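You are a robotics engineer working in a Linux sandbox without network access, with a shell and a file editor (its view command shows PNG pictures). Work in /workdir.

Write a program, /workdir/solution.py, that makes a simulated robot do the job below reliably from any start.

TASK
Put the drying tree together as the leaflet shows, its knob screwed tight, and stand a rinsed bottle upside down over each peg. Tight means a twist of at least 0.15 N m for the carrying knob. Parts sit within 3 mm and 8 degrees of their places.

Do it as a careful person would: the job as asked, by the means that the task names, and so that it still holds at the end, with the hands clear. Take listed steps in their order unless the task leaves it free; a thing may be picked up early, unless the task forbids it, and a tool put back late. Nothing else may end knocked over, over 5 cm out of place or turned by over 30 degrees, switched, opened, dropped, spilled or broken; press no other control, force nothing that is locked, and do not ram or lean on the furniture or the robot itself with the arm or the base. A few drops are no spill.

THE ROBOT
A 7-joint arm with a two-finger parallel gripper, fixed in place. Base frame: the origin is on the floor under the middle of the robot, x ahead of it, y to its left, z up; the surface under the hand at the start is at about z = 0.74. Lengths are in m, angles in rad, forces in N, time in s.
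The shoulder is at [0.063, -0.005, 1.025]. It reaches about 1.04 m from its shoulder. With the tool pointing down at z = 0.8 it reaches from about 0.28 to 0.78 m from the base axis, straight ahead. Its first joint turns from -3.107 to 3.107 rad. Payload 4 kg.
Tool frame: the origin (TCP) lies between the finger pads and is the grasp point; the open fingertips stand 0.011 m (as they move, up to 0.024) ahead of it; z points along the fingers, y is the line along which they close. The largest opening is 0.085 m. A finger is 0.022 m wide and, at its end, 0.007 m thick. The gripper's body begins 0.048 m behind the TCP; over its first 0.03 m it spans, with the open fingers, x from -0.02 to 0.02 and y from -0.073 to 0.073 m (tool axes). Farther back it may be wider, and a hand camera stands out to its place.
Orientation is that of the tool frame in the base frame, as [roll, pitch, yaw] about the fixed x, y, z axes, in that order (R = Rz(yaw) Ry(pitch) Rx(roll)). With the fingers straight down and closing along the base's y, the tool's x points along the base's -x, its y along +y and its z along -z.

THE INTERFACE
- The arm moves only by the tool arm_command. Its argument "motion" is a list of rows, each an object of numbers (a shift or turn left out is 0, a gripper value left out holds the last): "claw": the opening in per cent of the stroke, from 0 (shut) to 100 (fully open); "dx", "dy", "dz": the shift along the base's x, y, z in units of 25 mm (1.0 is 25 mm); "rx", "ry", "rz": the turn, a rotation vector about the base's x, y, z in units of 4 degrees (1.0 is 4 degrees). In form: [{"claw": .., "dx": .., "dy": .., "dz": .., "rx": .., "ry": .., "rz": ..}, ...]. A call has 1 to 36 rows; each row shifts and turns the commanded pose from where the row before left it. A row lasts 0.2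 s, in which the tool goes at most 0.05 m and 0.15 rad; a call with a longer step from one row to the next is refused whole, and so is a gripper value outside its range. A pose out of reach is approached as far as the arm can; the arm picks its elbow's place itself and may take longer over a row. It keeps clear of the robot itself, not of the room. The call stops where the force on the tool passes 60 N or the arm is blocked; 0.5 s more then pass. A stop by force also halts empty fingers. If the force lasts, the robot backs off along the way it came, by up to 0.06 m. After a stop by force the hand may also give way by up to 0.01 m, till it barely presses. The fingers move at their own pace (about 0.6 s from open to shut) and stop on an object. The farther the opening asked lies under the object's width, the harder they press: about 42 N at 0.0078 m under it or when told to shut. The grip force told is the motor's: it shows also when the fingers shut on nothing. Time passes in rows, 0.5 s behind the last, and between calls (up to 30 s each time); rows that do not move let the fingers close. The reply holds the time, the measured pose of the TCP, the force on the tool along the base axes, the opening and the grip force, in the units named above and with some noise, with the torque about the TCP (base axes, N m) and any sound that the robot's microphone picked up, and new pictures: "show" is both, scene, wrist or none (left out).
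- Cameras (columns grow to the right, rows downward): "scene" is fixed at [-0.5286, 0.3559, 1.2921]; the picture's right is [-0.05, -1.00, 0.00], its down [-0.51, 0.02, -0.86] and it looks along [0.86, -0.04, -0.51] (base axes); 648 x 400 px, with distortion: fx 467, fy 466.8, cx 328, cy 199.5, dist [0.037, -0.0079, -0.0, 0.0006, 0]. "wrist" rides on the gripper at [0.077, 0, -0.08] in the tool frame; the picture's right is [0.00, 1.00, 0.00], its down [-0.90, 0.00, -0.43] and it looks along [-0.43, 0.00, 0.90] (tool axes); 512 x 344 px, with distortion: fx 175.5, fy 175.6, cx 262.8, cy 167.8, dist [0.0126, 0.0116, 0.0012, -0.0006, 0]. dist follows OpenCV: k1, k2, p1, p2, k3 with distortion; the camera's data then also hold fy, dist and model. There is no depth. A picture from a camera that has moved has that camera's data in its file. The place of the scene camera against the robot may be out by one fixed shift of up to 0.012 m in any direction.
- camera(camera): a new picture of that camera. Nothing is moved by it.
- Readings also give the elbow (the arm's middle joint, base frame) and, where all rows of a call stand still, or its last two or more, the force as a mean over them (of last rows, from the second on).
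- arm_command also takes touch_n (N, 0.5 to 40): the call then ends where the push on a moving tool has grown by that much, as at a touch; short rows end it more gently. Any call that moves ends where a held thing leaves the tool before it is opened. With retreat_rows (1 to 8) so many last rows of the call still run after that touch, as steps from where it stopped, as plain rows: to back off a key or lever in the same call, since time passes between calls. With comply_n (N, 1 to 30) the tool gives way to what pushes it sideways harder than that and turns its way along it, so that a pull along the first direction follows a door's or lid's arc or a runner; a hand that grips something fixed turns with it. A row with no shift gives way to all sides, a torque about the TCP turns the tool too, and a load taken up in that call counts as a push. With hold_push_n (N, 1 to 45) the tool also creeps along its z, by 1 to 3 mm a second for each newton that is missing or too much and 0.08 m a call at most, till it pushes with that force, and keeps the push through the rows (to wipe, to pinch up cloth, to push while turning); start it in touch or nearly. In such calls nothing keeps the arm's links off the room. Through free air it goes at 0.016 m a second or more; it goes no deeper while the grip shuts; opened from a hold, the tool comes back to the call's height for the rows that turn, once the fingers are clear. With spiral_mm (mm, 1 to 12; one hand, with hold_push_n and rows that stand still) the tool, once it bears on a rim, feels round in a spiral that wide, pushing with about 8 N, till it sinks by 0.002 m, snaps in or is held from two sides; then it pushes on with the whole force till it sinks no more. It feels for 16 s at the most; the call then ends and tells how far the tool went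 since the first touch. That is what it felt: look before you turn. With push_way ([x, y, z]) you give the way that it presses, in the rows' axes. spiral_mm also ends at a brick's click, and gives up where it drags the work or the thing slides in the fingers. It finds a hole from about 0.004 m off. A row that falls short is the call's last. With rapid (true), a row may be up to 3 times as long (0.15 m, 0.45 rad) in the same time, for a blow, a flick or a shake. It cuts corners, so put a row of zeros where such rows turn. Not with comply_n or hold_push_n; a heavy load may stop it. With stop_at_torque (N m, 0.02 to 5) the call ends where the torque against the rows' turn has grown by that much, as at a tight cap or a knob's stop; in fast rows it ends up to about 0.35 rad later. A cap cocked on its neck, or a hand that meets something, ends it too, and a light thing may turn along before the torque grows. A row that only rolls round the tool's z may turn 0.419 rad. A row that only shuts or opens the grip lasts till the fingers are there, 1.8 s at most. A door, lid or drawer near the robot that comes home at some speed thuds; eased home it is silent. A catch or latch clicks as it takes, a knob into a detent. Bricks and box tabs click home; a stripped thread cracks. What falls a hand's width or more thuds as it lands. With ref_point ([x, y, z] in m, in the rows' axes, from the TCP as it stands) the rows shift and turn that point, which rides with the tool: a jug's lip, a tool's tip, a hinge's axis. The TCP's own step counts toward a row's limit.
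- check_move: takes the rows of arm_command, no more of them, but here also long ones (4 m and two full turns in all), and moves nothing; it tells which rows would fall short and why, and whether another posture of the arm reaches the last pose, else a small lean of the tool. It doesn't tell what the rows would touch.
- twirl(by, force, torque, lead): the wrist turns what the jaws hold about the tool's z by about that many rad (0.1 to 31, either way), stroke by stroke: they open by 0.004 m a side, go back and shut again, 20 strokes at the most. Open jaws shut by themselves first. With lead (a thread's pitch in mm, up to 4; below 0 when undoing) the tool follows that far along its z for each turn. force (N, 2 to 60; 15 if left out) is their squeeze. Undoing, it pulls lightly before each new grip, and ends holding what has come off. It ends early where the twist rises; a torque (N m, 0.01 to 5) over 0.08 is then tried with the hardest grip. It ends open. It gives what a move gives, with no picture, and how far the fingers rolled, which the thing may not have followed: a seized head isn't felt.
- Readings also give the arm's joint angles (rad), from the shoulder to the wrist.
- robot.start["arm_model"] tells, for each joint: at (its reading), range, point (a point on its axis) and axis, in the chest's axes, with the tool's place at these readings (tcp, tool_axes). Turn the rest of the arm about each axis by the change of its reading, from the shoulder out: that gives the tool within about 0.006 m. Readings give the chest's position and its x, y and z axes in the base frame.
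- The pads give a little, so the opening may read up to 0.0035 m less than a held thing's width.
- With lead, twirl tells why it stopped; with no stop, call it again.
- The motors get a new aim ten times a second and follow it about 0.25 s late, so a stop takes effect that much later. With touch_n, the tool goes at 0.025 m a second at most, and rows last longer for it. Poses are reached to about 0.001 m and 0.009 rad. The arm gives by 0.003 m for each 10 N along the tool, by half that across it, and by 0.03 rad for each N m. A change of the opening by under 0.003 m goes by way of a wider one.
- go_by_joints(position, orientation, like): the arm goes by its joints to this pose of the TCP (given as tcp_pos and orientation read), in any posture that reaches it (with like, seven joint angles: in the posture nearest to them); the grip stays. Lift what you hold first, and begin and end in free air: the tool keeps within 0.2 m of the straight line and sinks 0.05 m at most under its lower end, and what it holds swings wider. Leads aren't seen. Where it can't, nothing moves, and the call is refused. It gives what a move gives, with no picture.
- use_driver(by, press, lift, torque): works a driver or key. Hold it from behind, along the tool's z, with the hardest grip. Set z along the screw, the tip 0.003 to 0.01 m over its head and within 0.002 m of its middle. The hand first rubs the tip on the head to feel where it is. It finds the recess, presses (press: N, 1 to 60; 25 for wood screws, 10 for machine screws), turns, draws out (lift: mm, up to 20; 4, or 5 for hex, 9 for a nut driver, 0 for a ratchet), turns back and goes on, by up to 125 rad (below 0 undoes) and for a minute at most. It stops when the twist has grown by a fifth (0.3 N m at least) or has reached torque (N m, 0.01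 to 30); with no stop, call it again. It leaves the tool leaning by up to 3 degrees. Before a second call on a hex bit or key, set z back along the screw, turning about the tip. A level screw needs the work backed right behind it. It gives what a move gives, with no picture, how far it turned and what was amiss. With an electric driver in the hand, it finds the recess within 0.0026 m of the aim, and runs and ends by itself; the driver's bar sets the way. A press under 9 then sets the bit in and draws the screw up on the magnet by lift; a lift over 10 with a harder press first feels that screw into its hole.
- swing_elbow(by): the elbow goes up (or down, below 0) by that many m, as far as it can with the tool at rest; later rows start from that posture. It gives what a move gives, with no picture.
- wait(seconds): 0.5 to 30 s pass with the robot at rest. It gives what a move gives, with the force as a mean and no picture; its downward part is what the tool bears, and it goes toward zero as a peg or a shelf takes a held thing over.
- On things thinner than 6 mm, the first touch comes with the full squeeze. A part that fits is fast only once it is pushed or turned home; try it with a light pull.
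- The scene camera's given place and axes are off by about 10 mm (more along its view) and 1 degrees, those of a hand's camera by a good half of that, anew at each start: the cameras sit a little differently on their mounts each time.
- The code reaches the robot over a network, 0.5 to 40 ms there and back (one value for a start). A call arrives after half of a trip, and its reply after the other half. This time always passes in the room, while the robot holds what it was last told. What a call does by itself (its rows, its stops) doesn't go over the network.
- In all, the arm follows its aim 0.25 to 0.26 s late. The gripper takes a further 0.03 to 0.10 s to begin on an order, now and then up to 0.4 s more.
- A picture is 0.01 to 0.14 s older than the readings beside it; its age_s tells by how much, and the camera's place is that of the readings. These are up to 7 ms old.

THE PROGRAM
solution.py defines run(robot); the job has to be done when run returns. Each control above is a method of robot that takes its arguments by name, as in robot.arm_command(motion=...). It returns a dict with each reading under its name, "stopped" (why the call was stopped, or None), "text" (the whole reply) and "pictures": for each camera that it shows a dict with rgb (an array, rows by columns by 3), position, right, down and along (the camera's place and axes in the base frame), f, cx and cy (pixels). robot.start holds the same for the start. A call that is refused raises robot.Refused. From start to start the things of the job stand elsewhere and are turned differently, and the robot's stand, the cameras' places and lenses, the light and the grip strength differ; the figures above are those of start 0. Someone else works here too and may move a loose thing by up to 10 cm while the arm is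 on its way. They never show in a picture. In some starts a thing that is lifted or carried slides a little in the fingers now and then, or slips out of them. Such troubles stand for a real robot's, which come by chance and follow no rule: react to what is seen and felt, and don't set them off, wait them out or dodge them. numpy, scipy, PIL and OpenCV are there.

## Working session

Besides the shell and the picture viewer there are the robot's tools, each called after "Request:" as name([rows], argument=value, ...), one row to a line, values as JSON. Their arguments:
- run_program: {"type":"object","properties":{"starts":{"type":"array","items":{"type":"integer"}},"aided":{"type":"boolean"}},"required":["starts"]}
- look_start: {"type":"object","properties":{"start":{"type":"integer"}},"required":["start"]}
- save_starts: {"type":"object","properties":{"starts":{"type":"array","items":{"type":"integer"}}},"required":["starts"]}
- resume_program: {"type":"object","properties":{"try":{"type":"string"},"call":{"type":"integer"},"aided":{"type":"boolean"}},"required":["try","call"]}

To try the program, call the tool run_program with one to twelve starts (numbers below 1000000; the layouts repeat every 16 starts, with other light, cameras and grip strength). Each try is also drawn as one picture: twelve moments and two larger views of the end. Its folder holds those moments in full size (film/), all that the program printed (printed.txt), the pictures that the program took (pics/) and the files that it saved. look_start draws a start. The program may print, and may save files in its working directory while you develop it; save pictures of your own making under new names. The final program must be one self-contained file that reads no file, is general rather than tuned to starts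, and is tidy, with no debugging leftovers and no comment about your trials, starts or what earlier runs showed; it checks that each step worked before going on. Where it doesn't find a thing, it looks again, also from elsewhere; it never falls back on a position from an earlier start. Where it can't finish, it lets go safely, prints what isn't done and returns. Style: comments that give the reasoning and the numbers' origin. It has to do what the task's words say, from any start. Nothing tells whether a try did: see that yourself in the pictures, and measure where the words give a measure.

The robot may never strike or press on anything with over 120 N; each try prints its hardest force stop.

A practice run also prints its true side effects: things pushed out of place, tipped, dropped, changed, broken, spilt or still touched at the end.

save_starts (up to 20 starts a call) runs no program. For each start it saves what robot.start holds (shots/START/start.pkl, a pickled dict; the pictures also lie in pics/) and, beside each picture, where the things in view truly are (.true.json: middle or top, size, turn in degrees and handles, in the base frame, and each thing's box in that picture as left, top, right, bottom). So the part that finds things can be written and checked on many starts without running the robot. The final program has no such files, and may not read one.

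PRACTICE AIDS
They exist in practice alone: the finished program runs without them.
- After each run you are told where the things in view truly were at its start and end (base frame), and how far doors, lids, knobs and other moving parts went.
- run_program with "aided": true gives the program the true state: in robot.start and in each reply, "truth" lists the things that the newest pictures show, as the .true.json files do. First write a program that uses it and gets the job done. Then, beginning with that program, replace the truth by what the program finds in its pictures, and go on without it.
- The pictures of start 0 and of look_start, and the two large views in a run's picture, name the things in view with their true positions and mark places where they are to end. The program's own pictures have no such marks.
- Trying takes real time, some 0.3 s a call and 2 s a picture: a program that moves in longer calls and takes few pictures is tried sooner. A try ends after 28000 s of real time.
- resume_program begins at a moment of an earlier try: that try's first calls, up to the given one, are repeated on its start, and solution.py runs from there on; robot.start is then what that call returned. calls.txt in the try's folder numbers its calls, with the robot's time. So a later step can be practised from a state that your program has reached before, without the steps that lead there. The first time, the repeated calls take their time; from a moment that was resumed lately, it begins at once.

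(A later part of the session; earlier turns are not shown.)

```bash
cd /workdir && cat src/30_eye.py src/40_room.py
```

```text
# --------------------------------------------------------------------------
# Seeing. Everything is measured with the hand camera, by laying the outline
# of a part's model over the edges in one or more pictures.
# --------------------------------------------------------------------------

# Weights of red, green and blue in which a paint is brighter than what lies
# round it. Bare steel mirrors the room, so its edges may go either way.
CONTRAST = {"green": (-1, 1, 0), "blue": (-1, 0, 1), "red": (1, -1, 0), "grey": (-0.7, 0, 1),
            "white": (-0.3, 0, 1), "dark": (0, -1, 0), "steel": (0, 1, 0)}
# Edge points lie 2 px apart and are good to about 0.3 px, but neighbours err
# alike. This figure weighs them against what is known beforehand.
EDGE_NOISE = 1.2
FREE = 1.0  # spread of a coordinate that is not known beforehand

# Points on an outline (base axes), the outward normals there (picture axes)
# and the paint of each.
Outline = namedtuple("Outline", "points normals paints")


def tool_pose(reply):
    T = pose(reply["tcp_pos"])
    T[:3, :3] = Rotation.from_euler("xyz", reply["orientation"]).as_matrix()
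    return T


def fill(image, corners, value):
    """Paint the convex hull of these picture points."""
    hull = cv2.convexHull(np.round(np.clip(corners, -4000, 4000) * 8).astype(np.int32))
    cv2.fillConvexPoly(image, hull, value, cv2.LINE_8, 3)


def pick(image, q, outside=0):
    """The pixels of an image at picture points q."""
    col, row = np.round(np.clip(q, -1, 10000)).astype(int).T
    inside = (col >= 0) & (col < image.shape[1]) & (row >= 0) & (row < image.shape[0])
    values = np.full(len(q), outside, image.dtype)
    values[inside] = image[row[inside], col[inside]]
    return values


def white_gains(rgb):
    """Gains that take out the colour cast; walls, floor and paper are grey."""
    pixels = rgb.reshape(-1, 3).astype(float) + 1
    top, low = pixels.max(1), pixels.min(1)
    grey = pixels[(top < 1.25 * low) & (low > 70) & (top < 245)]
    if len(grey) < 2000:
        return np.ones(3)
    return 1 / np.median(grey / grey.mean(1, keepdims=True), axis=0)


class View:
    """One picture of the hand camera, freed of distortion and colour cast."""

    def __init__(self, reply, eye):
        picture = reply["pictures"]["wrist"]
        self.eye, self.tool, self.width = eye, tool_pose(reply), reply["gripper_width"]
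        self.given = pose(picture["position"])
        self.given[:3, :3] = np.array([picture[k] for k in ("right", "down", "along")]).T
        self.f = np.array([picture["f"], picture.get("fy", picture["f"])])
        self.centre = np.array([picture["cx"], picture["cy"]])
        K = np.eye(3)
        K[[0, 1], [0, 1]], K[:2, 2] = self.f, self.centre
        rows, cols = picture["rgb"].shape[:2]
        x, y = cv2.initUndistortRectifyMap(K, np.array(picture.get("dist", np.zeros(5))), None,
                                           K, (cols, rows), cv2.CV_32FC1)
        rgb = (picture["rgb"] * eye.gains).astype(np.float32)
        self.rgb = cv2.remap(rgb, x, y, cv2.INTER_CUBIC, borderMode=cv2.BORDER_REPLICATE)
        self.framed = (x > 3) & (x < cols - 4) & (y > 3) & (y < rows - 4)
        r, g, b = np.moveaxis(np.maximum(cv2.GaussianBlur(self.rgb, (0, 0), 0.7), 0) + 4, 2, 0)
        pale = (r < 1.22 * b) & (b < 1.22 * r) & (abs(2 * g - r - b) < 0.25 * g) & (g > 55)
        # Ratios of the channels, so that light and shade matter little.
        self.masks = {
            "green": (g > 1.25 * r) & (g > 1.08 * b) & (g > 22),
            "blue": (b > 1.3 * r) & (b > 1.08 * g) & (b > 45),
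            "red": (r > 1.9 * g) & (r > 1.7 * b) & (r > 35),
            "grey": pale, "white": pale,
            "wood": (r > 1.13 * g) & (r < 1.6 * g) & (g > 1.08 * b) & (g < 1.7 * b) & (r > 45),
        }
        self.guessed = {}
        self.place()

    def place(self):
        """Apply the camera's mounting error, and mask what the hand hides."""
        self.camera = self.given @ self.eye.mount
        self.origin = self.camera[:3, 3]
        hand = np.zeros(self.framed.shape, np.uint8)
        for box in hand_boxes(self.width):
            fill(hand, self.project(apply(self.tool, box))[0], 1)
        # Until the mount is known, the hand may be some 15 px from there.
        margin = 5 if self.eye.calibrated else 31
        self.open = self.framed & (cv2.dilate(hand, np.ones((margin, margin))) == 0)

    def project(self, points):
        """Picture points and depths. Points behind the lens fall far outside."""
        local = (points - self.origin) @ self.camera[:3, :3]
        depth = local[..., 2]
        return local[..., :2] / np.maximum(depth, 1e-3)[..., None] * self.f + self.centre, depth

    def cut(self, paint, xs, ys, height):
        """A paint's mask as seen on a level plane, and where that is in view."""
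        grid = np.stack(np.broadcast_arrays(xs[None], ys[:, None], TABLE + height), -1)
        q = np.clip(self.project(grid)[0], -9, 9999).astype(np.float32)
        seen = cv2.remap(self.open.astype(np.uint8), q, None, cv2.INTER_NEAREST) > 0
        return cv2.remap(self.masks[paint].astype(np.float32), q, None, cv2.INTER_LINEAR), seen

    def cover(self, thing, others):
        """Per pixel, how near another thing comes that could hide this one.
        Against the same paint no edge shows, so that counts as hiding too."""
        pieces = []
        for other in others:
            for solid in other.shape.solids if other is not thing else ():
                q, depth = self.project(apply(other.T, solid.points))
                if solid.paint != "grey" and depth.min() > 0.01:
                    pieces.append((0.0 if solid.paint == thing.shape.paint else depth.min(), q))
        nearest = np.full(self.open.shape, 9.0, np.float32)
        for depth, q in sorted(pieces, key=lambda piece: -piece[0]):
            fill(nearest, q, float(depth))
        return cv2.erode(nearest, np.ones((5, 5)))

    def outline(self, thing, cover, creases=True):
        """The points of a thing's outline that this picture should show."""
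        lines, own = [], {}
        for solid in thing.shape.solids:
            points = apply(thing.T, solid.points)
            q, depth = self.project(points)
            if depth.min() > 0.01 and solid.paint in (thing.shape.paint, creases and "dark"):
                fill(own.setdefault(solid.paint, np.zeros(cover.shape, np.uint8)), q, 1)
                hull = cv2.convexHull(q.astype(np.float32), returnPoints=False)[:, 0]
                lines.append((points[np.r_[hull, hull[0]]], solid.paint, True))
        for crease in thing.shape.creases if creases else ():
            points = apply(thing.T, crease.points)
            sight = self.origin - points.mean(0)
            facing = np.array(crease.faces) @ thing.T[:3, :3].T @ sight / norm(sight)
            if facing.min() > 0.12 and self.project(points)[1].min() > 0.01:
                lines.append((points, crease.paint, False))
        found = [(np.zeros((0, 3)), np.zeros((0, 2)), np.zeros(0, str))]
        for points, paint, is_hull in lines:
            q = self.project(points)[0]
            sides = np.diff(q, axis=0)
            lengths = norm(sides) + 1e-9
            ends = np.r_[0, np.cumsum(lengths)]
            along = np.arange(1, min(ends[-1], 4000), 2.0)
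            k = np.searchsorted(ends, along) - 1
            part = (along - ends[k]) / lengths[k]
            samples = points[k] + part[:, None] * (points[k + 1] - points[k])
            normals = sides[k, ::-1] * (1, -1) / lengths[k, None]
            at, depth = self.project(samples)
            normals[np.sum(normals * (at - q[:-1].mean(0)), 1) < -0.1] *= -1
            keep = pick(self.open, at) & (pick(cover, at) > depth)
            if is_hull:
                keep &= pick(own[paint], at + 2 * normals) == 0
            else:  # corners are rounded by the blur
                keep &= np.minimum(part, 1 - part) * lengths[k] > 1.5
            found.append((samples[keep], normals[keep], np.full(keep.sum(), paint)))
        return Outline(*map(np.concatenate, zip(*found)))

    def edges(self, outline, reach):
        """How far along its normal each point's edge lies (px; NaN: none)."""
        step = 0.25 if reach < 5 else 0.5
        offsets = np.arange(-reach - 2, reach + 2.01, step)
        at = self.project(outline.points)[0]
        probes = at[:, None] + offsets[None, :, None] * outline.normals[:, None]
        fall = np.zeros(probes.shape[:2])
        for paint in set(outline.paints):
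            rows = outline.paints == paint
            profile = map_coordinates(self.rgb @ np.float32(CONTRAST[paint]),
                                      [probes[rows, :, 1], probes[rows, :, 0]],
                                      order=1, mode="nearest")
            slope = -gaussian_filter1d(profile, 2.5, axis=1, order=1) / step
            fall[rows] = abs(slope) if paint == "steel" else slope
        before, here, after = fall[:, :-2], fall[:, 1:-1], fall[:, 2:]
        inner = offsets[1:-1]
        # The steepest fall wins, a near one sooner than a far one. Grain
        # alone stays under about 3 grey levels per pixel.
        peak = (here >= before) & (here >= after) & (here > 4) & (abs(inner) <= reach)
        best = np.argmax(peak * here * np.exp(-0.5 * (inner / reach) ** 2), axis=1)
        rows = np.arange(len(best))
        a, b, c = before[rows, best], here[rows, best], after[rows, best]
        fine = 0.5 * (a - c) / np.minimum(a - 2 * b + c, -1e-6)
        return np.where(peak[rows, best], inner[best] + step * np.clip(fine, -1, 1), np.nan)

    def slopes(self, outline):
        """Change of each point's place along its normal (px) per m of shift."""
        at, depth = self.project(outline.points)
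        n = outline.normals
        local = np.c_[n * self.f, -np.sum(n * (at - self.centre), 1)] / depth[:, None]
        return local @ self.camera[:3, :3].T

    def match(self, thing, others):
        """How many outline points are in view, and the share of them that
        have an edge within 1.3 px with the right paint inside it."""
        line = self.outline(thing, self.cover(thing, others), creases=False)
        if len(line.points) == 0:
            return 0, 0.0
        at, mask = self.project(line.points)[0], self.masks[thing.shape.paint]
        painted = pick(mask, at - 1.5 * line.normals) | pick(mask, at - 3 * line.normals)
        return len(at), float(np.mean(painted & (abs(self.edges(line, 3)) < 1.3)))

    def guesses(self, shape):
        """Rough poses (score, pose) of such parts, the best first."""
        if shape.name not in self.guessed:
            found = [guess for rest in shape.rests for guess in self.footprints(shape, *rest)]
            self.guessed[shape.name] = sorted(found, key=lambda guess: -guess[0])
        return self.guessed[shape.name]

    def footprints(self, shape, tilt, height, cuts):
        """Where level cuts show the footprint of a part that rests so. Beyond
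        55 degrees from straight down the cuts are too smeared."""
        cell = 0.006 if shape is DISH else 0.003
        span = 1.43 * (self.origin[2] - TABLE)
        xs, ys = (np.arange(c - span, c + span, cell) for c in self.origin[:2])
        masks, seen = zip(*(self.cut(shape.paint, xs, ys, z) for z in cuts))
        # What is not in view counts neither for nor much against.
        image = np.float32(np.where(np.all(seen, 0), np.min(masks, 0), 0.35))
        if image.max() < 0.9:
            return []
        lying = 0 < tilt < np.pi
        period = 360 if lying else 90 if shape.paint == "green" else 1
        poses, best, which = [], np.zeros_like(image), np.zeros(image.shape, int)
        for angle in np.arange(0, period, 10 if lying else 5) * DEG:
            T = yawed(angle) @ pose(UP * height, (0, tilt, 0))
            poses.append(shifted(T, -Thing(shape, T).middle() * (1, 1, 0)))
            score = cv2.filter2D(image, -1, footprint(shape, poses[-1], cell),
                                 borderType=cv2.BORDER_REPLICATE)
            which[score > best] = len(poses) - 1
            best = np.maximum(best, score)
        tops = (best > 0.42) & (best == cv2.dilate(best, np.ones((9, 9))))
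        return [(best[row, col], shifted(poses[which[row, col]], (xs[col], ys[row], TABLE)))
                for row, col in np.argwhere(tops)]


def footprint(shape, T, cell):
    """A template of a part's outline from above: positive inside, negative in
    a 9 mm band round it, so that a perfect match scores 1."""
    pieces = [apply(T, solid.points)[:, :2] / cell for solid in shape.solids]
    half = int(abs(np.concatenate(pieces)).max() + 0.012 / cell)
    inside = np.zeros((2 * half + 1, 2 * half + 1), np.uint8)
    for piece in pieces:
        fill(inside, piece + half, 1)
    distance = cv2.distanceTransform(1 - inside, cv2.DIST_L2, 3) * cell
    band = (distance > 0.003) & (distance <= 0.012)
    return np.float32(inside / inside.sum() - band / band.sum())


class Eye:
    """The hand camera, with what is known of its error."""

    def __init__(self, first_picture):
        self.gains = white_gains(first_picture)
        self.mount = np.eye(4)  # true camera pose in the given one
        self.calibrated = False

    def fit(self, sightings, others, reaches=(6, 4, 2, 2), mount=False, creases=True):
        """Move things until their outlines lie on the pictures' edges.

        sightings lists (thing, views, spread), where spread says how well the
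        present pose is known: six figures, shift and turn in base axes, or a
        6 x 6 covariance. With mount, the camera's mounting error is fitted too.
        Edges are sought within fewer and fewer pixels, as reaches lists."""
        views = {view for _, seen_in, _ in sightings for view in seen_in}
        priors = [thing.T for thing, _, _ in sightings]
        covers = {(thing, view): view.cover(thing, others)
                  for thing, seen_in, _ in sightings for view in seen_in}
        size = 6 * len(sightings) + 6
        for reach in reaches:
            stiffness, pull = np.zeros((size, size)), np.zeros(size)
            rows, misses = [], []
            for i, (thing, seen_in, spread) in enumerate(sightings):
                block = slice(6 * i, 6 * i + 6)
                known = inverse(spread if np.ndim(spread) == 2 else np.diag(np.square(spread)))
                pull[block] = known @ difference(thing.T, priors[i])
                stiffness[block, block] = known
                if thing.shape.turns == 0 or not creases and thing.shape.paint != "green":
                    spin = np.r_[0, 0, 0, thing.T[:3, 2]]  # shows in no outline
                    stiffness[block, block] += 1e7 * np.outer(spin, spin)
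                for view in seen_in:
                    line = view.outline(thing, covers[thing, view], creases)
                    miss = view.edges(line, reach)
                    g = view.slopes(line)
                    J = np.zeros((len(g), size))
                    J[:, block] = np.c_[g, np.cross(line.points - thing.T[:3, 3], g)]
                    if mount:
                        axes = view.camera[:3, :3]
                        J[:, -6:] = -np.c_[g @ axes, np.cross(line.points - view.origin, g) @ axes]
                    rows.append(J[~np.isnan(miss)])
                    misses.append(miss[~np.isnan(miss)])
            # The task puts the mounting error at some 6 mm and 0.6 degrees.
            known = np.diag(np.repeat([0.008, 0.012], 3) ** -2.0)
            stiffness[-6:, -6:] = known
            pull[-6:] = known @ difference(self.mount, np.eye(4))
            J, miss = np.concatenate(rows), np.concatenate(misses)
            step = np.zeros(size)
            for _ in range(5):  # reweighting, so that stray edges count little
                weight = 1 / (1 + ((miss - J @ step) / (reach / 4)) ** 2) / EDGE_NOISE ** 2
                step = np.linalg.solve(stiffness + J.T @ (J * weight[:, None]),
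                                       pull + J.T @ (weight * miss))
            for i, (thing, _, _) in enumerate(sightings):
                thing.T = nudged(thing.T, step[6 * i:6 * i + 6])
            if mount:
                self.mount = self.mount @ pose(step[-6:-3], step[-3:])
                for view in views:
                    view.place()

    def fit_turn(self, thing, views, others):
        """Find how a round part's square post or bore is turned: try the whole
        quarter turn and take the angle at which most lines meet an edge."""
        covers = [view.cover(thing, others) for view in views]
        start, best = thing.T, (-1.0, thing.T)
        for angle in np.arange(-45, 45, 5) * DEG:
            thing.T = start @ yawed(angle)
            score = 0.0
            for view, cover in zip(views, covers):
                miss = view.edges(view.outline(thing, cover), 2)
                score += np.nansum(np.exp(-(miss / 0.8) ** 2)) - 0.5 * len(miss)
            best = max(best, (score + 1e6, thing.T), key=lambda entry: entry[0])
        thing.T = best[1]

# --------------------------------------------------------------------------
# The room
# --------------------------------------------------------------------------

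class Room:
    """Walls and standing leaflets, from where the bench top shows. Beyond its
    back edge and its ends there is a wall, or nothing has been seen."""

    def __init__(self, views):
        cell = 0.005
        xs = np.arange(-1.2, 1.2, cell)
        votes, total = 0.0, 1e-9
        for view in views:  # near pictures count far more than distant ones
            wood, seen = view.cut("wood", xs, xs, 0)
            x, y, z = view.origin
            weight = seen / ((xs[None] - x) ** 2 + (xs[:, None] - y) ** 2 + (z - TABLE) ** 2) ** 2
            votes, total = votes + weight * wood, total + weight
        patches, count = label(votes / total > 0.3)
        sizes = np.bincount(patches.ravel())[1:]
        if count == 0 or sizes.max() * cell ** 2 < 0.05:
            raise Trouble("no bench in view")
        rows, cols = np.nonzero(patches == 1 + sizes.argmax())
        top = np.c_[xs[cols], xs[rows], 0 * rows]
        # The bench is narrowest from front to back.
        angles = bearing(top.mean(0)) + np.arange(-90, 90, 0.5) * DEG
        self.back = heading(min(angles, key=lambda a: np.ptp(top @ heading(a))))
        self.right = np.cross(self.back, UP)
        along, depth = top @ self.right, top @ self.back
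        self.front, self.ends = depth.min(), (along.min(), along.max())
        # Planes as (normal, offset), with the free side at normal . p < offset.
        self.planes = [(-UP, -TABLE), (self.back, np.percentile(depth, 99.8)),
                       (self.right, self.ends[1]), (-self.right, 0.1 - self.ends[0])]
        # How far back each 20 mm strip of the top is free. Dips narrower than
        # the dish come from things that stand near the edge.
        strips = ((along - self.ends[0]) / 0.02).astype(int)
        free = np.full(strips.max() + 1, self.front)
        np.maximum.at(free, strips, depth)
        free = grey_closing(free, 13, mode="reflect")
        free = np.minimum(free, np.minimum(np.r_[free[1:], 9], np.r_[9, free[:-1]]))
        # Cylinders (end, end, radius). The robot's own mast and the head on
        # it come first, as measured in the scene camera's pictures.
        self.rods = [((-0.07, 0.162, TABLE), (-0.07, 0.162, 1.5), 0.035),
                     ((-0.05, 0.05, 1.56), (-0.05, 0.27, 1.56), 0.09)]
        # A leaflet is a tent 0.265 m high whose front leans back by 27 degrees.
        for strip in np.nonzero(free < self.planes[1][1] - 0.08)[0]:
            foot = ((self.ends[0] + 0.02 * strip + 0.01) * self.right +
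                    (free[strip] + 0.012) * self.back + TABLE * UP)
            ridge = foot + 0.125 * self.back + 0.27 * UP
            self.rods += [(foot, ridge, 0.011), (ridge, foot + 0.2 * self.back, 0.011)]

    def spot(self, along, depth, height):
        """The point so far to the right, behind the front edge and above the top."""
        return along * self.right + (self.front + depth) * self.back + (TABLE + height) * UP
```

```bash
cd /workdir && cat src/50_arm.py src/60_plan.py
```

```text
# --------------------------------------------------------------------------
# The arm
# --------------------------------------------------------------------------

class Chain:
    """The arm's kinematics, for many postures at once."""

    def __init__(self, start):
        model = start["arm_model"]
        chest = pose(start["chest position"])
        chest[:3, :3] = np.transpose(start["chest axes"])
        tool = pose(model["tcp"])
        tool[:3, :3] = np.transpose(model["tool_axes"])
        self.tool, self.points = chest @ tool, apply(chest, np.array(model["point"]))
        self.axes = np.array(model["axis"]) @ chest[:3, :3].T
        self.at, (self.low, self.high) = np.array(model["at"]), np.transpose(model["range"])
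        self.shoulder, elbow, wrist = self.points[[1, 3, 5]]
        self.upper, self.fore = norm(elbow - self.shoulder), norm(wrist - elbow)
        self.hand = norm(self.tool[:3, 3] - wrist)

    def forward(self, q):
        """Tool poses, and a point on each joint's axis with that axis."""
        T, points, axes = np.tile(np.eye(4), (len(q), 1, 1)), [], []
        for point, axis, angles in zip(self.points, self.axes, (q - self.at).T):
            points.append(T[:, :3, :3] @ point + T[:, :3, 3])
            axes.append(T[:, :3, :3] @ axis)
            turn = np.tile(np.eye(4), (len(q), 1, 1))
            turn[:, :3, :3] = Rotation.from_rotvec(angles[:, None] * axis).as_matrix()
            turn[:, :3, 3] = point - turn[:, :3, :3] @ point
            T = T @ turn
        return T @ self.tool, np.stack(points, 1), np.stack(axes, 1)

    def solve(self, T, swing=0.0):
        """Postures for tool poses, elbow up, with joint 3 at swing; NaN where
        there is none. Solved for straight links, then corrected for the few
        millimetres by which the real ones are set off."""
        x, y, z = (T[:, :3, 3] - self.hand * T[:, :3, 2] - self.shoulder).T
        bend = (x * x + y * y + z * z - self.upper ** 2 - self.fore ** 2)
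        q4 = np.arccos(np.clip(bend / (2 * self.upper * self.fore), -0.95, 0.98))
        out, up = self.fore * np.sin(q4), self.upper + self.fore * np.cos(q4)
        ahead, aside = out * np.cos(swing), -out * np.sin(swing)
        q2 = np.arccos(np.clip(z / np.hypot(ahead, up), -1, 1)) - np.arctan2(ahead, up)
        q1 = np.arctan2(y, x) - np.arctan2(aside, ahead * np.cos(q2) + up * np.sin(q2))
        forearm = (Rotation.from_euler("ZY", np.c_[q1, q2]) *
                   Rotation.from_euler("ZY", np.c_[q4 * 0 - swing, q4]))
        W = forearm.inv().as_matrix() @ T[:, :3, :3] * (-1, -1, 1)
        q = np.c_[q1, q2, q4 * 0 + swing, q4, -np.arctan2(W[:, 1, 2], W[:, 0, 2]),
                  np.arccos(np.clip(W[:, 2, 2], -1, 1)), -np.arctan2(W[:, 2, 1], -W[:, 2, 0])]
        for _ in range(3):
            tool, points, axes = self.forward(q)
            turn = Rotation.from_matrix(T[:, :3, :3] @ tool[:, :3, :3].transpose(0, 2, 1))
            miss = np.c_[T[:, :3, 3] - tool[:, :3, 3], turn.as_rotvec()]
            J = np.concatenate([np.cross(axes, tool[:, None, :3, 3] - points), axes], 2)
            J[:, 2] = 0
            q = q + np.linalg.solve(J @ J.transpose(0, 2, 1) + 1e-4 * np.eye(7),
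                                    J @ miss[..., None])[..., 0]
        q[norm(miss) > 0.003] = np.nan
        return q

    def strain(self, q):
        """A cost for postures near a joint's end, or with the elbow or wrist
        nearly straight. Infinite where too little is left for straight moves,
        in which the arm picks its own way."""
        spare = np.c_[np.minimum(q - self.low, self.high - q), q[:, 3] - 0.3, q[:, 5] - 0.2]
        cost = np.sum(np.clip(1 - spare / 0.45, 0, 1) ** 2, 1) + 0.5 * q[:, 2] ** 2
        return np.where(spare.min(1) > 0.1, cost, np.inf)


class Arm:
    """The robot's calls, in metres, with the last readings."""

    def __init__(self, robot):
        self.robot = robot
        self.note(robot.start)

    def note(self, reply):
        self.reply, self.T = reply, tool_pose(reply)
        self.q, self.width = np.array(reply["joint angles"]), reply["gripper_width"]
        return reply

    def call(self, name, **arguments):
        try:
            return self.note(getattr(self.robot, name)(**arguments))
        except self.robot.Refused as refusal:
            raise Trouble(f"{name} was refused: {refusal}") from None

    def rows(self, T, step):
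        """Equal rows from the measured pose to T."""
        move = difference(self.T, T)
        count = int(min(36, max(norm(move[:3]) / step, norm(move[3:]) / 0.1) + 1))
        units = move / count / np.repeat([0.025, 4 * DEG], 3)
        return [dict(zip(("dx", "dy", "dz", "rx", "ry", "rz"), map(float, units)))] * count

    def line(self, T, step=0.02, **options):
        """Go straight to T. Tells whether the move ran to its end."""
        return not self.call("arm_command", motion=self.rows(T, step), **options)["stopped"]

    def can_reach(self, T):
        return not self.robot.check_move(motion=self.rows(T, 0.04)).get("would fall short")

    def by_joints(self, T, q):
        angles = Rotation.from_matrix(T[:3, :3]).as_euler("xyz")
        reply = self.call("go_by_joints", position=T[:3, 3].tolist(),
                          orientation=angles.tolist(), like=q.tolist())
        if reply["stopped"]:
            raise Trouble(f"stopped on the way: {reply['stopped']}")

    def claw(self, width):
        self.call("arm_command", motion=[{"claw": float(100 * np.clip(width / STROKE, 0, 1))}])

    def picture(self):
        """A picture after a row at rest, since it is older than its readings."""
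        return self.call("arm_command", motion=[{"dx": 0.0}], show="wrist")

# --------------------------------------------------------------------------
# Planning: which grip, from which side, and by which way
# --------------------------------------------------------------------------

FINGER_GAP = 0.006  # on each side of a part; bottles lie 20 mm apart
HOVER = 0.08  # over a grip on the bench, so the fingers clear any loose part
HEADROOM = 0.035  # over a post or peg, for a part that has slid in the fingers
SWINGS = (0.0, 0.6, -0.6)  # of joint 3: the elbow on top, or to one side
# Joint changes that take the hand out of a tight place: up (shoulder back),
# in (elbow folded) or sideways.
RISE, FOLD, SWEEP = np.array([[0, -1, 0, 0, 0, 1, 0], [0, -1, 0, 1, 0, 0, 0], [1, 0, 0, 0, 0, 0, 0]])
ESCAPES = [0 * RISE, 0.1 * RISE, 0.2 * RISE, 0.35 * RISE, 0.15 * RISE + 0.25 * FOLD,
           0.15 * RISE + 0.25 * SWEEP, 0.15 * RISE - 0.25 * SWEEP]


def grips(thing):
    """Tool poses in a part's axes by which it could be taken, and their costs."""
    shape, lying = thing.shape, lean(thing.T) > 45 * DEG
    if lying:
        # The fingers come from above, slanted toward the end that goes down,
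        # so that the hand need not lie level to stand the part up.
        down = bearing(-thing.T[2, :3])
        ways = [(down + roll * DEG, slant * DEG, abs(roll) / 40 + (slant - 55) / 60)
                for roll in (0, -15, 15) for slant in (55, 62, 70, 80, 90)]
    else:
        # A knob that is held askew has to be taken anew before it is turned.
        ways = [(side * DEG, slant * DEG, slant / 40 + 0.5 * (slant > 0 and shape is KNOB))
                for side in range(0, 360, 15) for slant in (0, 10, 20, 30)]
    poses, costs = [], []
    for point, (side, slant, cost), camera in itertools.product(shape.grips, ways, (0, np.pi)):
        # On a lying part the corner of a tip (22 mm wide) goes 8 mm under the
        # axis, which keeps it over a tray's 14 mm rim.
        past = (0.008 - 0.011 * np.cos(slant)) / np.sin(slant) if lying else 0.012
        T = hand_pose(point, side, slant) @ pose(UP * (past - fingertip(shape.width)), UP * camera)
        if np.dot(T[:2, 0], point[:2]) <= 0:  # a star's hub is on the camera's side
            poses.append(T)
            costs.append(cost)
    return np.array(poses), np.array(costs)


class World:
    """What is known to stand where, and what the arm can do among it."""

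    def __init__(self, chain):
        self.chain, self.room, self.things = chain, None, []
        self.held, self.hold = None, None  # a thing, and its pose in tool axes
        self.doubt = 0.0  # shuffles the costs, so that a plan that failed is not repeated
        self.dice = np.random.default_rng(0)

    def all(self, shape, mounted=None):
        return [thing for thing in self.things
                if thing.shape is shape and mounted in (None, thing.mounted)]

    def gaps(self, q, width, loaded=False):
        """The least distance of the arm from the room and the things, per
        posture. The fingertips' place is known best: theirs counts threefold."""
        tool, joints, _ = self.chain.forward(q)
        balls = hand_balls(round(width, 3))
        weights = np.where(balls[:, 2] > -0.035, 1.0 if loaded else 3.0, 1.0)
        if loaded and self.held:
            load = part_balls(self.held.shape)
            balls = np.r_[balls, np.c_[apply(self.hold, load[:, :3]), load[:, 3]]]
        centres = balls[:, :3] @ tool[:, :3, :3].transpose(0, 2, 1) + tool[:, None, :3, 3]
        links = [joints[:, k] + s * (joints[:, k + 2] - joints[:, k])
                 for k in (1, 3) for s in np.arange(0.1, 1.01, 0.15)]
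        centres = np.concatenate([centres, np.stack(links, 1)], 1)
        radii = np.r_[balls[:, 3], [0.052] * len(links)]  # the links are 0.09 m thick
        weights = np.r_[weights, np.ones(len(radii) - len(weights))]

        rods = self.room.rods + [(*apply(thing.T, np.array([solid.a, solid.b])), solid.r)
                                 for thing in self.things if thing is not self.held
                                 for solid in thing.shape.solids]
        a, b, r = (np.array(column, np.float32) for column in zip(*rods))
        half, middle = norm(b - a) / 2, (a + b) / 2
        axis, points = (b - a) / (2 * half[:, None]), centres.reshape(-1, 3).astype(np.float32)
        along = points @ axis.T - np.sum(middle * axis, 1)
        squared = np.sum(points ** 2, 1)[:, None] - 2 * points @ middle.T + np.sum(middle ** 2, 1)
        across = np.sqrt(np.maximum(squared - along ** 2, 0))
        away = np.sqrt((np.maximum(across - r, 0) ** 2 +
                        np.maximum(abs(along) - half, 0) ** 2).min(1))
        for normal, offset in self.room.planes:
            away = np.minimum(away, offset - points @ normal)
        return ((away.reshape(len(q), -1) - radii) * weights).min(1)

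    def columns(self, poses, rise, swing):
        """For tool poses: postures up the vertical line over each, and a cost."""
        steps = np.linspace(0, rise, 2 + int(rise / 0.03))
        q = np.stack([self.chain.solve(shifted(poses, UP * z), swing) for z in steps], 1)
        cost = self.chain.strain(q.reshape(-1, 7)).reshape(q.shape[:2]).max(1)
        smooth = abs(np.diff(q, axis=1)).max((1, 2)) < 0.5
        return q, np.where(smooth, cost, np.inf) + self.doubt * self.dice.random(len(q))

    def crowding(self, q, width):
        """A cost for coming within 25 mm of anything; infinite within 7 mm."""
        gap = self.gaps(q, width).min()
        return np.inf if gap < 0.007 else 2 * max(0.0, 1 - gap / 0.025)

    def choose(self, poses, rise, width, q_now, costs=0.0):
        """The best of these tool poses to come down on from rise above it:
        its number, and the posture at the top."""
        for swing in SWINGS:
            q, cost = self.columns(poses, rise, swing)
            cost += costs + 0.1 * np.nan_to_num(abs(q[:, -1] - q_now).max(1))
            best = (np.inf,)
            for i in np.argsort(cost):
                if cost[i] >= best[0]:
                    break
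                best = min(best, (cost[i] + self.crowding(q[i], width), i))
            if len(best) > 1:
                return best[1], q[best[1], -1]
        raise Trouble("no free pose within reach")

    def plan(self, thing, seats, rise):
        """A grip on a thing with which it can also be brought to one of the
        seats: the tool's pose in the part's axes, and the posture over it."""
        width = thing.shape.width + 2 * FINGER_GAP
        poses, costs = grips(thing)
        for swing in SWINGS:
            q_take, take = self.columns(thing.T @ poses, HOVER, swing)
            usable = np.nonzero(take < np.inf)[0]
            if len(usable) == 0:
                continue
            q_put, put = self.columns((seats[None] @ poses[usable, None]).reshape(-1, 4, 4), rise, 0)
            grip = np.repeat(usable, len(seats))
            cost = (take + costs)[grip] + put
            cost += 0.1 * np.nan_to_num(abs(q_put[:, -1] - q_take[grip, -1]).max(1))
            crowded, best = {}, (np.inf,)
            for i in np.argsort(cost):
                if cost[i] >= best[0]:
                    break
                if grip[i] not in crowded:
                    crowded[grip[i]] = self.crowding(q_take[grip[i]], width)
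                so_far = cost[i] + crowded[grip[i]]
                if so_far < best[0]:
                    best = min(best, (so_far + self.crowding(q_put[i], width), grip[i]))
            if len(best) > 1:
                return poses[best[1]], q_take[best[1], -1]
        raise Trouble(f"no way to grip the {thing.shape.name}")

    def route(self, start, goal, width):
        """Postures to pass through, straight in the joints from each to the
        next: the shortest way that keeps 40 mm clear, as far as any does."""
        least = min(0.01, self.gaps(np.array([start, goal]), width, True).min() - 0.002)
        ways = [np.array([start, start + out, goal + back, goal])
                for out, back in itertools.product(ESCAPES, ESCAPES)]
        for way in ways:
            way[1:3] = np.clip(way[1:3], self.chain.low + 0.1, self.chain.high - 0.1)
        lengths = [abs(np.diff(way, axis=0)).max(1).sum() for way in ways]
        lengths += self.doubt * self.dice.random(len(ways))
        best = (np.inf,)
        for i in np.argsort(lengths):
            if lengths[i] >= best[0]:
                break
            # Steps of some 20 mm at the hand: about 0.7 m per rad of the first
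            # four joints, 0.3 m of the next two and 0.12 m of the last.
            lever = np.array([0.7, 0.7, 0.4, 0.5, 0.3, 0.3, 0.12])
            q = np.concatenate([np.linspace(a, b, 2 + int(norm((b - a) * lever) / 0.02))
                                for a, b in itertools.pairwise(ways[i])])
            gaps = self.gaps(q, width, True)
            if gaps.min() > least:
                best = min(best, (lengths[i] + np.sum(np.maximum(1 - gaps / 0.04, 0) ** 2), i))
        if len(best) == 1:
            raise Trouble("no free way for the arm")
        return ways[best[1]]
```

```bash
cd /workdir && cat src/70_scout.py src/80_job.py
```

```text
# --------------------------------------------------------------------------
# Getting about and looking round
# --------------------------------------------------------------------------

# How well a pose is known before a fit: shift x, y, z, then turn about them.
STANDING = (FREE, FREE, 1e-4, 1e-4, 1e-4, FREE)  # flat on the bench
RESTING = (FREE, FREE, 0.005, 0.1, 0.1, FREE)  # perhaps on a rim or another part
SEEN = (0.01, 0.01, 0.001, 0.015, 0.015, 0.2)  # found before; may have been nudged
SEATED = (0.0007, 0.0007, 0.0005, 0.008, 0.008, 0.04)  # within a bore's play
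VIEWING = 0.28  # tool height for looking round: the fingers clear the finished tree


class Scout:
    """Moves the hand through free air, and keeps the world up to date."""

    def __init__(self, robot):
        self.arm = Arm(robot)
        self.eye = Eye(robot.start["pictures"]["wrist"]["rgb"])
        self.world = World(Chain(robot.start))
        self.things = self.world.things
        self.dish = None

    def travel(self, goal, T=None):
        """Go to a posture by a free route. T is its exact pose, if that matters."""
        chain = self.world.chain
        way = self.world.route(self.arm.q, goal, self.arm.width)
        # In legs short enough for the arm to go straight from joints to joints.
        stops = [q for a, b in itertools.pairwise(way) if abs(b - a).max() > 1e-6
                 for q in np.linspace(a, b, 2 + int(abs(b - a)[:6].max() / 0.9))[1:]]
        for q in stops:
            exact = T is not None and q is stops[-1]
            self.arm.by_joints(T if exact else chain.forward(q[None])[0][0], q)

    def look(self):
        view = View(self.arm.picture(), self.eye)
        if self.world.held:
            self.world.held.T = view.tool @ self.world.hold
        return view

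    def look_from(self, point, side, tilt=0.0):
        """A picture from about this place, or none if the hand cannot go there."""
        options = [(hand_pose(point + UP * up + self.world.room.back * back, side + turn, tilt),
                    10 * (up + abs(back)) + abs(turn))
                   for up in (0, 0.04) for back in (0, -0.05) for turn in (0, -0.4, 0.4)]
        poses, costs = map(np.array, zip(*options))
        try:
            i, q = self.world.choose(poses, 0, self.arm.width, self.arm.q, costs)
            self.travel(q, poses[i])
        except Trouble as trouble:
            if self.arm.reply["stopped"]:
                raise
            print(f"A look is left out: {trouble}")
            return []
        return [self.look()]

    def agrees(self, thing, view, share=0.7):
        count, found = view.match(thing, self.things)
        return count >= 20 and found >= share

    def look_round(self):
        """Pictures to all sides from where the hand starts, which is known to
        be free; 0.35 m over the bench it is above all that stands there."""
        arm, chain = self.arm, self.world.chain
        views = [self.look()]
        arm.line(shifted(arm.T, UP * max(0.0, TABLE + 0.35 - arm.T[2, 3])))
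        out = arm.T[:3, 3] - chain.shoulder
        point = (chain.shoulder * (1, 1, 0) + min(0.44, norm(out[:2])) * heading(bearing(out)) +
                 UP * (TABLE + 0.35))
        for turn in np.sign(arm.q[6]) * np.array([90, 0, -90]) * DEG:
            T = hand_pose(point, bearing(out) + turn, 20 * DEG * (turn == 0))
            for swing in SWINGS:
                try:
                    arm.by_joints(T, chain.solve(T[None], swing)[0])
                except Trouble:
                    if arm.reply["stopped"]:
                        raise
                else:
                    views.append(self.look())
                    break
        self.world.room = Room(views)
        return views

    def stations(self, near):
        """Places to look from, all over the bench, the nearest to a point first."""
        room = self.world.room
        alongs = np.arange(room.ends[1] - 0.18, room.ends[0] + 0.1, -0.22)
        ahead = bearing(room.back)
        places = [(room.spot(along, depth, VIEWING), ahead + turn * DEG, tilt * DEG)
                  for along in alongs
                  for depth, turn, tilt in ((0.18, 0, 15), (0.14, 80, 0), (0.22, -80, 0))]
        return sorted(places, key=lambda place: norm(place[0][:2] - near[:2]))

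    def spot_dish(self, view):
        """The dish's rough place in this picture, if it shows."""
        for score, T in view.guesses(DISH)[:1]:
            if score > 0.55:
                return T[:3, 3]
        return None

    def find_dish(self, views):
        """Find the dish and measure it from several sides. The first time,
        that also tells how the camera sits on the hand."""
        room, stations = self.world.room, self.stations(self.arm.T[:3, 3])
        for _ in range(8):
            places = [at for at in map(self.spot_dish, views) if at is not None]
            if not places:
                views = self.look_from(*stations.pop(0))
                continue
            place, ahead = places[-1], bearing(room.back)
            self.move_tree(place)
            # The post's width shows its turn. Steps of 67.5 degrees spread the
            # views evenly over its faces, so that blur does not bias it.
            height = VIEWING if self.all_mounted() or self.world.held else 0.2
            sense = np.sign(self.arm.q[6])
            poses = [(place + UP * height, ahead + sense * turn * DEG) for turn in (101, 34, -34, -101)]
            if not self.eye.calibrated:  # the camera's own turn shows only from off the post's axis
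                poses += [(place + UP * VIEWING + 0.04 * room.back + along * room.right, ahead, 15 * DEG)
                          for along in (0.2, -0.17)]
            views = []
            for station in poses:
                views += self.look_from(*station)
                at = self.spot_dish(views[-1]) if views else None
                if at is not None and norm(at - place) > 0.03:
                    break
            else:
                if len(views) >= 3 and self.measure_dish(views):
                    return views
            views = views[-1:]
        raise Trouble("the drip dish was not found")

    def all_mounted(self):
        return [thing for thing in self.things if thing.mounted]

    def move_tree(self, to):
        if self.dish is None:
            self.dish = Thing(DISH, pose(to))
            self.things.append(self.dish)
        by = to - self.dish.T[:3, 3]
        for thing in [self.dish] + self.all_mounted():
            thing.T = shifted(thing.T, by)

    def measure_dish(self, views):
        eye, dish, was = self.eye, self.dish, self.dish.T
        sighting = [(dish, views, STANDING)]
        eye.fit(sighting, self.things, (14, 10, 6, 4, 3), mount=not eye.calibrated, creases=False)
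        good = all(self.agrees(dish, view) for view in views)
        if good and not self.all_mounted():
            first, eye.calibrated = not eye.calibrated, True
            for view in views:
                view.place()
            eye.fit_turn(dish, views[:4], self.things)
            eye.fit(sighting, self.things, (4, 3, 2, 2), mount=first)
        for thing in self.all_mounted():
            thing.T = shifted(thing.T, dish.T[:3, 3] - was[:3, 3])
            eye.fit([(thing, views, SEEN)], self.things)
        return good

    def missing(self):
        return [shape for shape, count in KIT if len(self.world.all(shape)) < count]

    def detect(self, views):
        """Add the missing parts that two or more of these pictures agree on.
        A print on a leaflet is flat and small, and the other kit's parts have
        other outlines, so these fail."""
        for shape in self.missing():
            guesses = [(score, T, view) for view in views for score, T in view.guesses(shape)]
            for _, T, view in sorted(guesses, key=lambda guess: -guess[0])[:50]:
                thing = Thing(shape, T)
                if shape in self.missing() and not self.known(thing):
                    if self.confirm(thing, view, views) and not self.known(thing):
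                        self.things.append(thing)

    def known(self, thing):
        return any(norm(other.middle() - thing.middle()) < 0.028
                   for other in self.world.all(thing.shape))

    def confirm(self, thing, view, views):
        shape, guess = thing.shape, thing.T
        starts = [guess]
        if 45 * DEG < lean(guess) < 135 * DEG:  # a footprint hardly tells end from end
            middle = pose(thing.middle())
            starts.append(middle @ yawed(np.pi) @ inverse(middle) @ guess)
        best = (0.0,)
        for k, thing.T in enumerate(starts):
            self.eye.fit([(thing, [view], RESTING)], self.things, (8, 5, 3), creases=False)
            if not self.agrees(thing, view, 0.5):
                continue
            seen_in = sorted(views, key=lambda v: -v.match(thing, self.things)[0])[:4]
            self.eye.fit([(thing, seen_in, RESTING)], self.things, (8, 5, 3, 2), creases=False)
            good = [v for v in seen_in if self.agrees(thing, v)]
            if len(good) >= 2:
                best = max(best, (sum(v.match(thing, self.things)[1] for v in good), k, thing.T, good))
        if len(best) == 1:
            return False
        thing.T, good = best[2:]
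        if lean(thing.T) < 5 * DEG and abs(thing.T[2, 3] - TABLE) < 0.003:
            thing.T = shifted(upright(thing.T), UP * (TABLE - thing.T[2, 3]))
            self.eye.fit([(thing, good, STANDING)], self.things, (3, 2), creases=False)
        thing.views = good
        return True

    def search(self, near, views=(), most=8):
        """Look for whatever is missing, beginning near a point."""
        views = list(views)
        for station in self.stations(near)[:most]:
            self.detect(views[-8:])
            if not self.missing():
                return
            views += self.look_from(*station)
        self.detect(views[-8:])

    def survey(self):
        """Find the bench, the dish and all the parts."""
        self.arm.claw(STROKE)
        wide = self.look_round()
        views = self.find_dish(wide)
        for view in wide:
            view.place()
        room = self.world.room = Room(wide + views)
        middle = self.dish.T[:3, 3] @ room.right
        for along in (middle - 0.36, room.ends[1] - 0.16):
            views += self.look_from(room.spot(along, 0.19, VIEWING), bearing(room.back), 15 * DEG)
        self.world.room = Room(wide + views)
        self.search(self.dish.T[:3, 3], views)

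    def track(self, thing, view, spread=SEEN):
        """Refit a thing in a new picture. Tells whether it is still there."""
        was = thing.T
        self.eye.fit([(thing, [view], spread)], self.things, (10, 6, 3, 2), creases=False)
        if not self.agrees(thing, view, 0.6):
            thing.T = was
        return thing.T is not was

# --------------------------------------------------------------------------
# The job
# --------------------------------------------------------------------------

ATTEMPTS = 8  # for each part
TWIST = 0.25  # N m; 0.15 is asked for, and the wrist's reading is noisy
LEAD = 1.25  # mm a turn, as for the M8 stud


def seat_poses(base, turns):
    """All the ways in which a part may be turned at its seat."""
    return np.array([base @ yawed(a) for a in np.arange(0, 360, 360 // (turns or 24)) * DEG])


class Job(Scout):

    def take(self, thing, seats, rise):
        """Grip a loose part and lift it."""
        arm, world, shape = self.arm, self.world, thing.shape
        for _ in range(4):
            grip, q = world.plan(thing, seats, rise)
            planned = thing.T
            arm.claw(shape.width + 2 * FINGER_GAP)
            self.travel(q, shifted(planned @ grip, UP * HOVER))
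            view = self.look()
            if not self.track(thing, view):
                self.things.remove(thing)
                raise Trouble(f"the {shape.name} is no longer where it was")
            if shape is SLEEVE and not thing.bore_seen:
                self.eye.fit_turn(thing, [view], self.things)
                self.eye.fit([(thing, [view], SEEN)], self.things, (3, 2))
                thing.bore_seen = True
                continue
            change = difference(planned, thing.T)
            if norm(change[:3]) < 0.008 and norm(change[3:]) < 8 * DEG:
                break
        else:
            raise Trouble(f"the {shape.name} does not keep still")
        T = thing.T @ grip
        if not arm.can_reach(T):
            raise Trouble(f"the arm cannot reach the {shape.name} that way")
        arm.line(shifted(T, UP * HOVER))
        if not arm.line(T, touch_n=4):
            raise Trouble(f"the hand touched something on its way to the {shape.name}")
        arm.claw(0)
        # Closing pads centre the part between them.
        hold = inverse(arm.T) @ thing.T
        hold[1, 3] -= min(apply(hold, np.array(shape.grips)), key=norm)[1]
        if abs(arm.width - shape.width) > 0.005:
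            arm.claw(shape.width + 2 * FINGER_GAP)
            raise Trouble(f"the fingers closed to {arm.width:.3f} m, not on the {shape.name}")
        world.held, world.hold, self.origin = thing, hold, thing.T
        arm.line(shifted(arm.T, UP * HOVER), step=0.012)
        self.check_grip()

    def check_grip(self):
        """Forget the held part if the fingers have closed on nothing."""
        thing = self.world.held
        if thing and self.arm.width < 0.003:
            self.things.remove(thing)
            self.world.held = None
            raise Trouble(f"the {thing.shape.name} slipped out of the fingers")

    def see_held(self, view):
        """Measure how the part sits in the fingers. It can slide and turn
        between the pads, and hardly in any other way."""
        thing, eye = self.world.held, self.eye
        was = thing.T

        def spread(slide, swing):
            # About the TCP in tool axes, carried over to the part's origin.
            M = np.kron(np.eye(2), view.tool[:3, :3])
            M[:3, 3:] = np.cross(view.tool[:3, :3].T, was[:3, 3] - view.tool[:3, 3]).T
            C = M @ np.diag(np.square([slide, 0.0005, slide, 0.01, swing, 0.01])) @ M.T
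            spin = np.r_[np.cross(was[:3, 2], was[:3, 3] - view.tool[:3, 3]), was[:3, 2]]
            return C + 0.05 ** 2 * np.outer(spin, spin)

        eye.fit([(thing, [view], spread(0.008, 0.15))], self.things, (14, 9, 5, 3, 2), creases=False)
        change = difference(was, thing.T)
        if norm(change[:3]) < 0.003 and norm(change[3:]) < 3 * DEG:
            thing.T = was
        eye.fit([(thing, [view], spread(0.001, 0.015))], self.things, (4, 3, 2, 2))
        if not self.agrees(thing, view, 0.6):
            thing.T = was
            raise Trouble(f"the {thing.shape.name} does not show in the fingers as it should")
        self.world.hold = inverse(view.tool) @ thing.T

    def see_tree(self, view):
        """Refit the dish and what is on it."""
        dish, was = self.dish, self.dish.T
        if view.match(dish, self.things)[0] >= 20:
            self.eye.fit([(dish, [view], (0.003, 0.003, 1e-4, 1e-4, 1e-4, 0.01))], self.things)
            if not self.agrees(dish, view, 0.6):
                dish.T = was
                self.find_dish([view])
                raise Trouble("the dish was no longer where it had been")
        for thing in self.all_mounted():
            thing.T = shifted(thing.T, dish.T[:3, 3] - was[:3, 3])
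            if thing.shape.paint == "green":
                self.eye.fit([(thing, [view], SEATED)], self.things, (4, 3, 2), creases=False)

    def put(self, seat, mouth):
        """Slide the held part down a post or peg whose top is mouth above the
        seat. seat() gives that pose as the tree was last seen."""
        arm, world = self.arm, self.world
        thing = world.held
        width = thing.shape.width + 2 * FINGER_GAP
        seats = seat_poses(seat(), thing.shape.turns)
        i, q = world.choose(seats @ inverse(world.hold), mouth + HEADROOM, width, arm.q)

        def aim(height):
            return shifted(seat_poses(seat(), thing.shape.turns)[i] @ inverse(world.hold), UP * height)

        self.travel(q, aim(mouth + HEADROOM))
        for _ in range(5):
            self.check_grip()
            view = self.look()
            self.see_held(view)
            self.see_tree(view)
            off = difference(arm.T, aim(mouth + 0.01))
            if norm(off[:2]) < 0.002 and abs(off[2]) < 0.003 and norm(off[3:]) < 2 * DEG:
                break
            arm.line(aim(mouth + 0.01), step=0.01, touch_n=3)
        else:
            raise Trouble(f"the {thing.shape.name} could not be lined up")
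        # In stages, since each takes out what the one before went astray.
        for height in (mouth - 0.006, mouth - 0.013, mouth - 0.026, 0.0005):
            if height > 0 and not arm.line(aim(height), step=0.005, touch_n=3):
                break
        self.check_grip()
        left = difference(aim(0), arm.T)[2]
        if left > 0.003:
            arm.line(shifted(arm.T, UP * (mouth + 0.01 - left)), step=0.01)
            raise Trouble(f"the {thing.shape.name} caught {1000 * left:.0f} mm over its seat")
        thing.T = seat_poses(seat(), thing.shape.turns)[i]
        thing.mounted, world.held = True, None
        arm.claw(width)
        arm.line(shifted(arm.T, UP * mouth))
        return thing

    def mount(self, shape, seat, mouth):
        """Bring a part of this shape to its seat, trying anew where that fails."""
        world = self.world
        for _ in range(ATTEMPTS):
            try:
                self.check_grip()
                if not world.held:
                    if shape in self.missing():
                        self.search(self.arm.T[:3, 3])
                    self.take_any(shape, seat_poses(seat(), shape.turns), mouth + HEADROOM)
                thing = self.put(seat, mouth)
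                world.doubt = 0.0
                return thing
            except Trouble as trouble:
                print(f"Trying again: {trouble}")
                world.doubt += 0.2
        raise Trouble(f"a {shape.name} could not be put on")

    def take_any(self, shape, seats, rise):
        loose = self.world.all(shape, mounted=False)
        for thing in loose:
            try:
                self.world.plan(thing, seats, rise)
            except Trouble:
                continue
            return self.take(thing, seats, rise)
        raise Trouble(f"no {shape.name} that can be gripped was found")

    def stack(self, shape, height):
        self.mount(shape, lambda: self.dish.T @ pose(UP * height), STUD_TOP - height)

    def tighten(self):
        arm, world = self.arm, self.world
        knob = world.all(KNOB)[0]
        poses, costs = grips(knob)
        poses = (knob.T @ poses)[costs == 0]
        width = KNOB.width + 2 * FINGER_GAP
        i, q = world.choose(poses, 0.04, width, arm.q)
        self.travel(q, shifted(poses[i], UP * 0.04))
        view = self.look()
        self.see_tree(view)
        self.track(knob, view)
        arm.line(poses[i], touch_n=4)
        for _ in range(6):
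            reply = arm.call("twirl", by=31, force=20, torque=TWIST, lead=LEAD)
            if reply["stopped"]:
                break
        arm.claw(width)
        arm.line(shifted(arm.T, UP * 0.06))
        knob.T = self.dish.T @ pose(UP * 0.147)

    def hang_bottles(self, star):
        out = heading(bearing(star.T[:3, 3] - self.world.chain.shoulder))
        pegs = [pose((x, y, DISC_TOP)) for x, y, _ in star.shape.grips]
        pegs.sort(key=lambda peg: -abs(star.T[:3, :3] @ peg[:3, 3] @ out))
        for peg in pegs:
            self.mount(BOTTLE, lambda: upright(star.T @ peg), PEG_TOP - DISC_TOP)


def run(robot):
    job = Job(robot)
    job.survey()
    for shape, height in STACK[:3]:
        job.stack(shape, height)
    job.stack(KNOB, 0.154)
    job.tighten()
    for shape in (LARGE_STAR, SMALL_STAR):
        job.hang_bottles(job.world.all(shape)[0])
```

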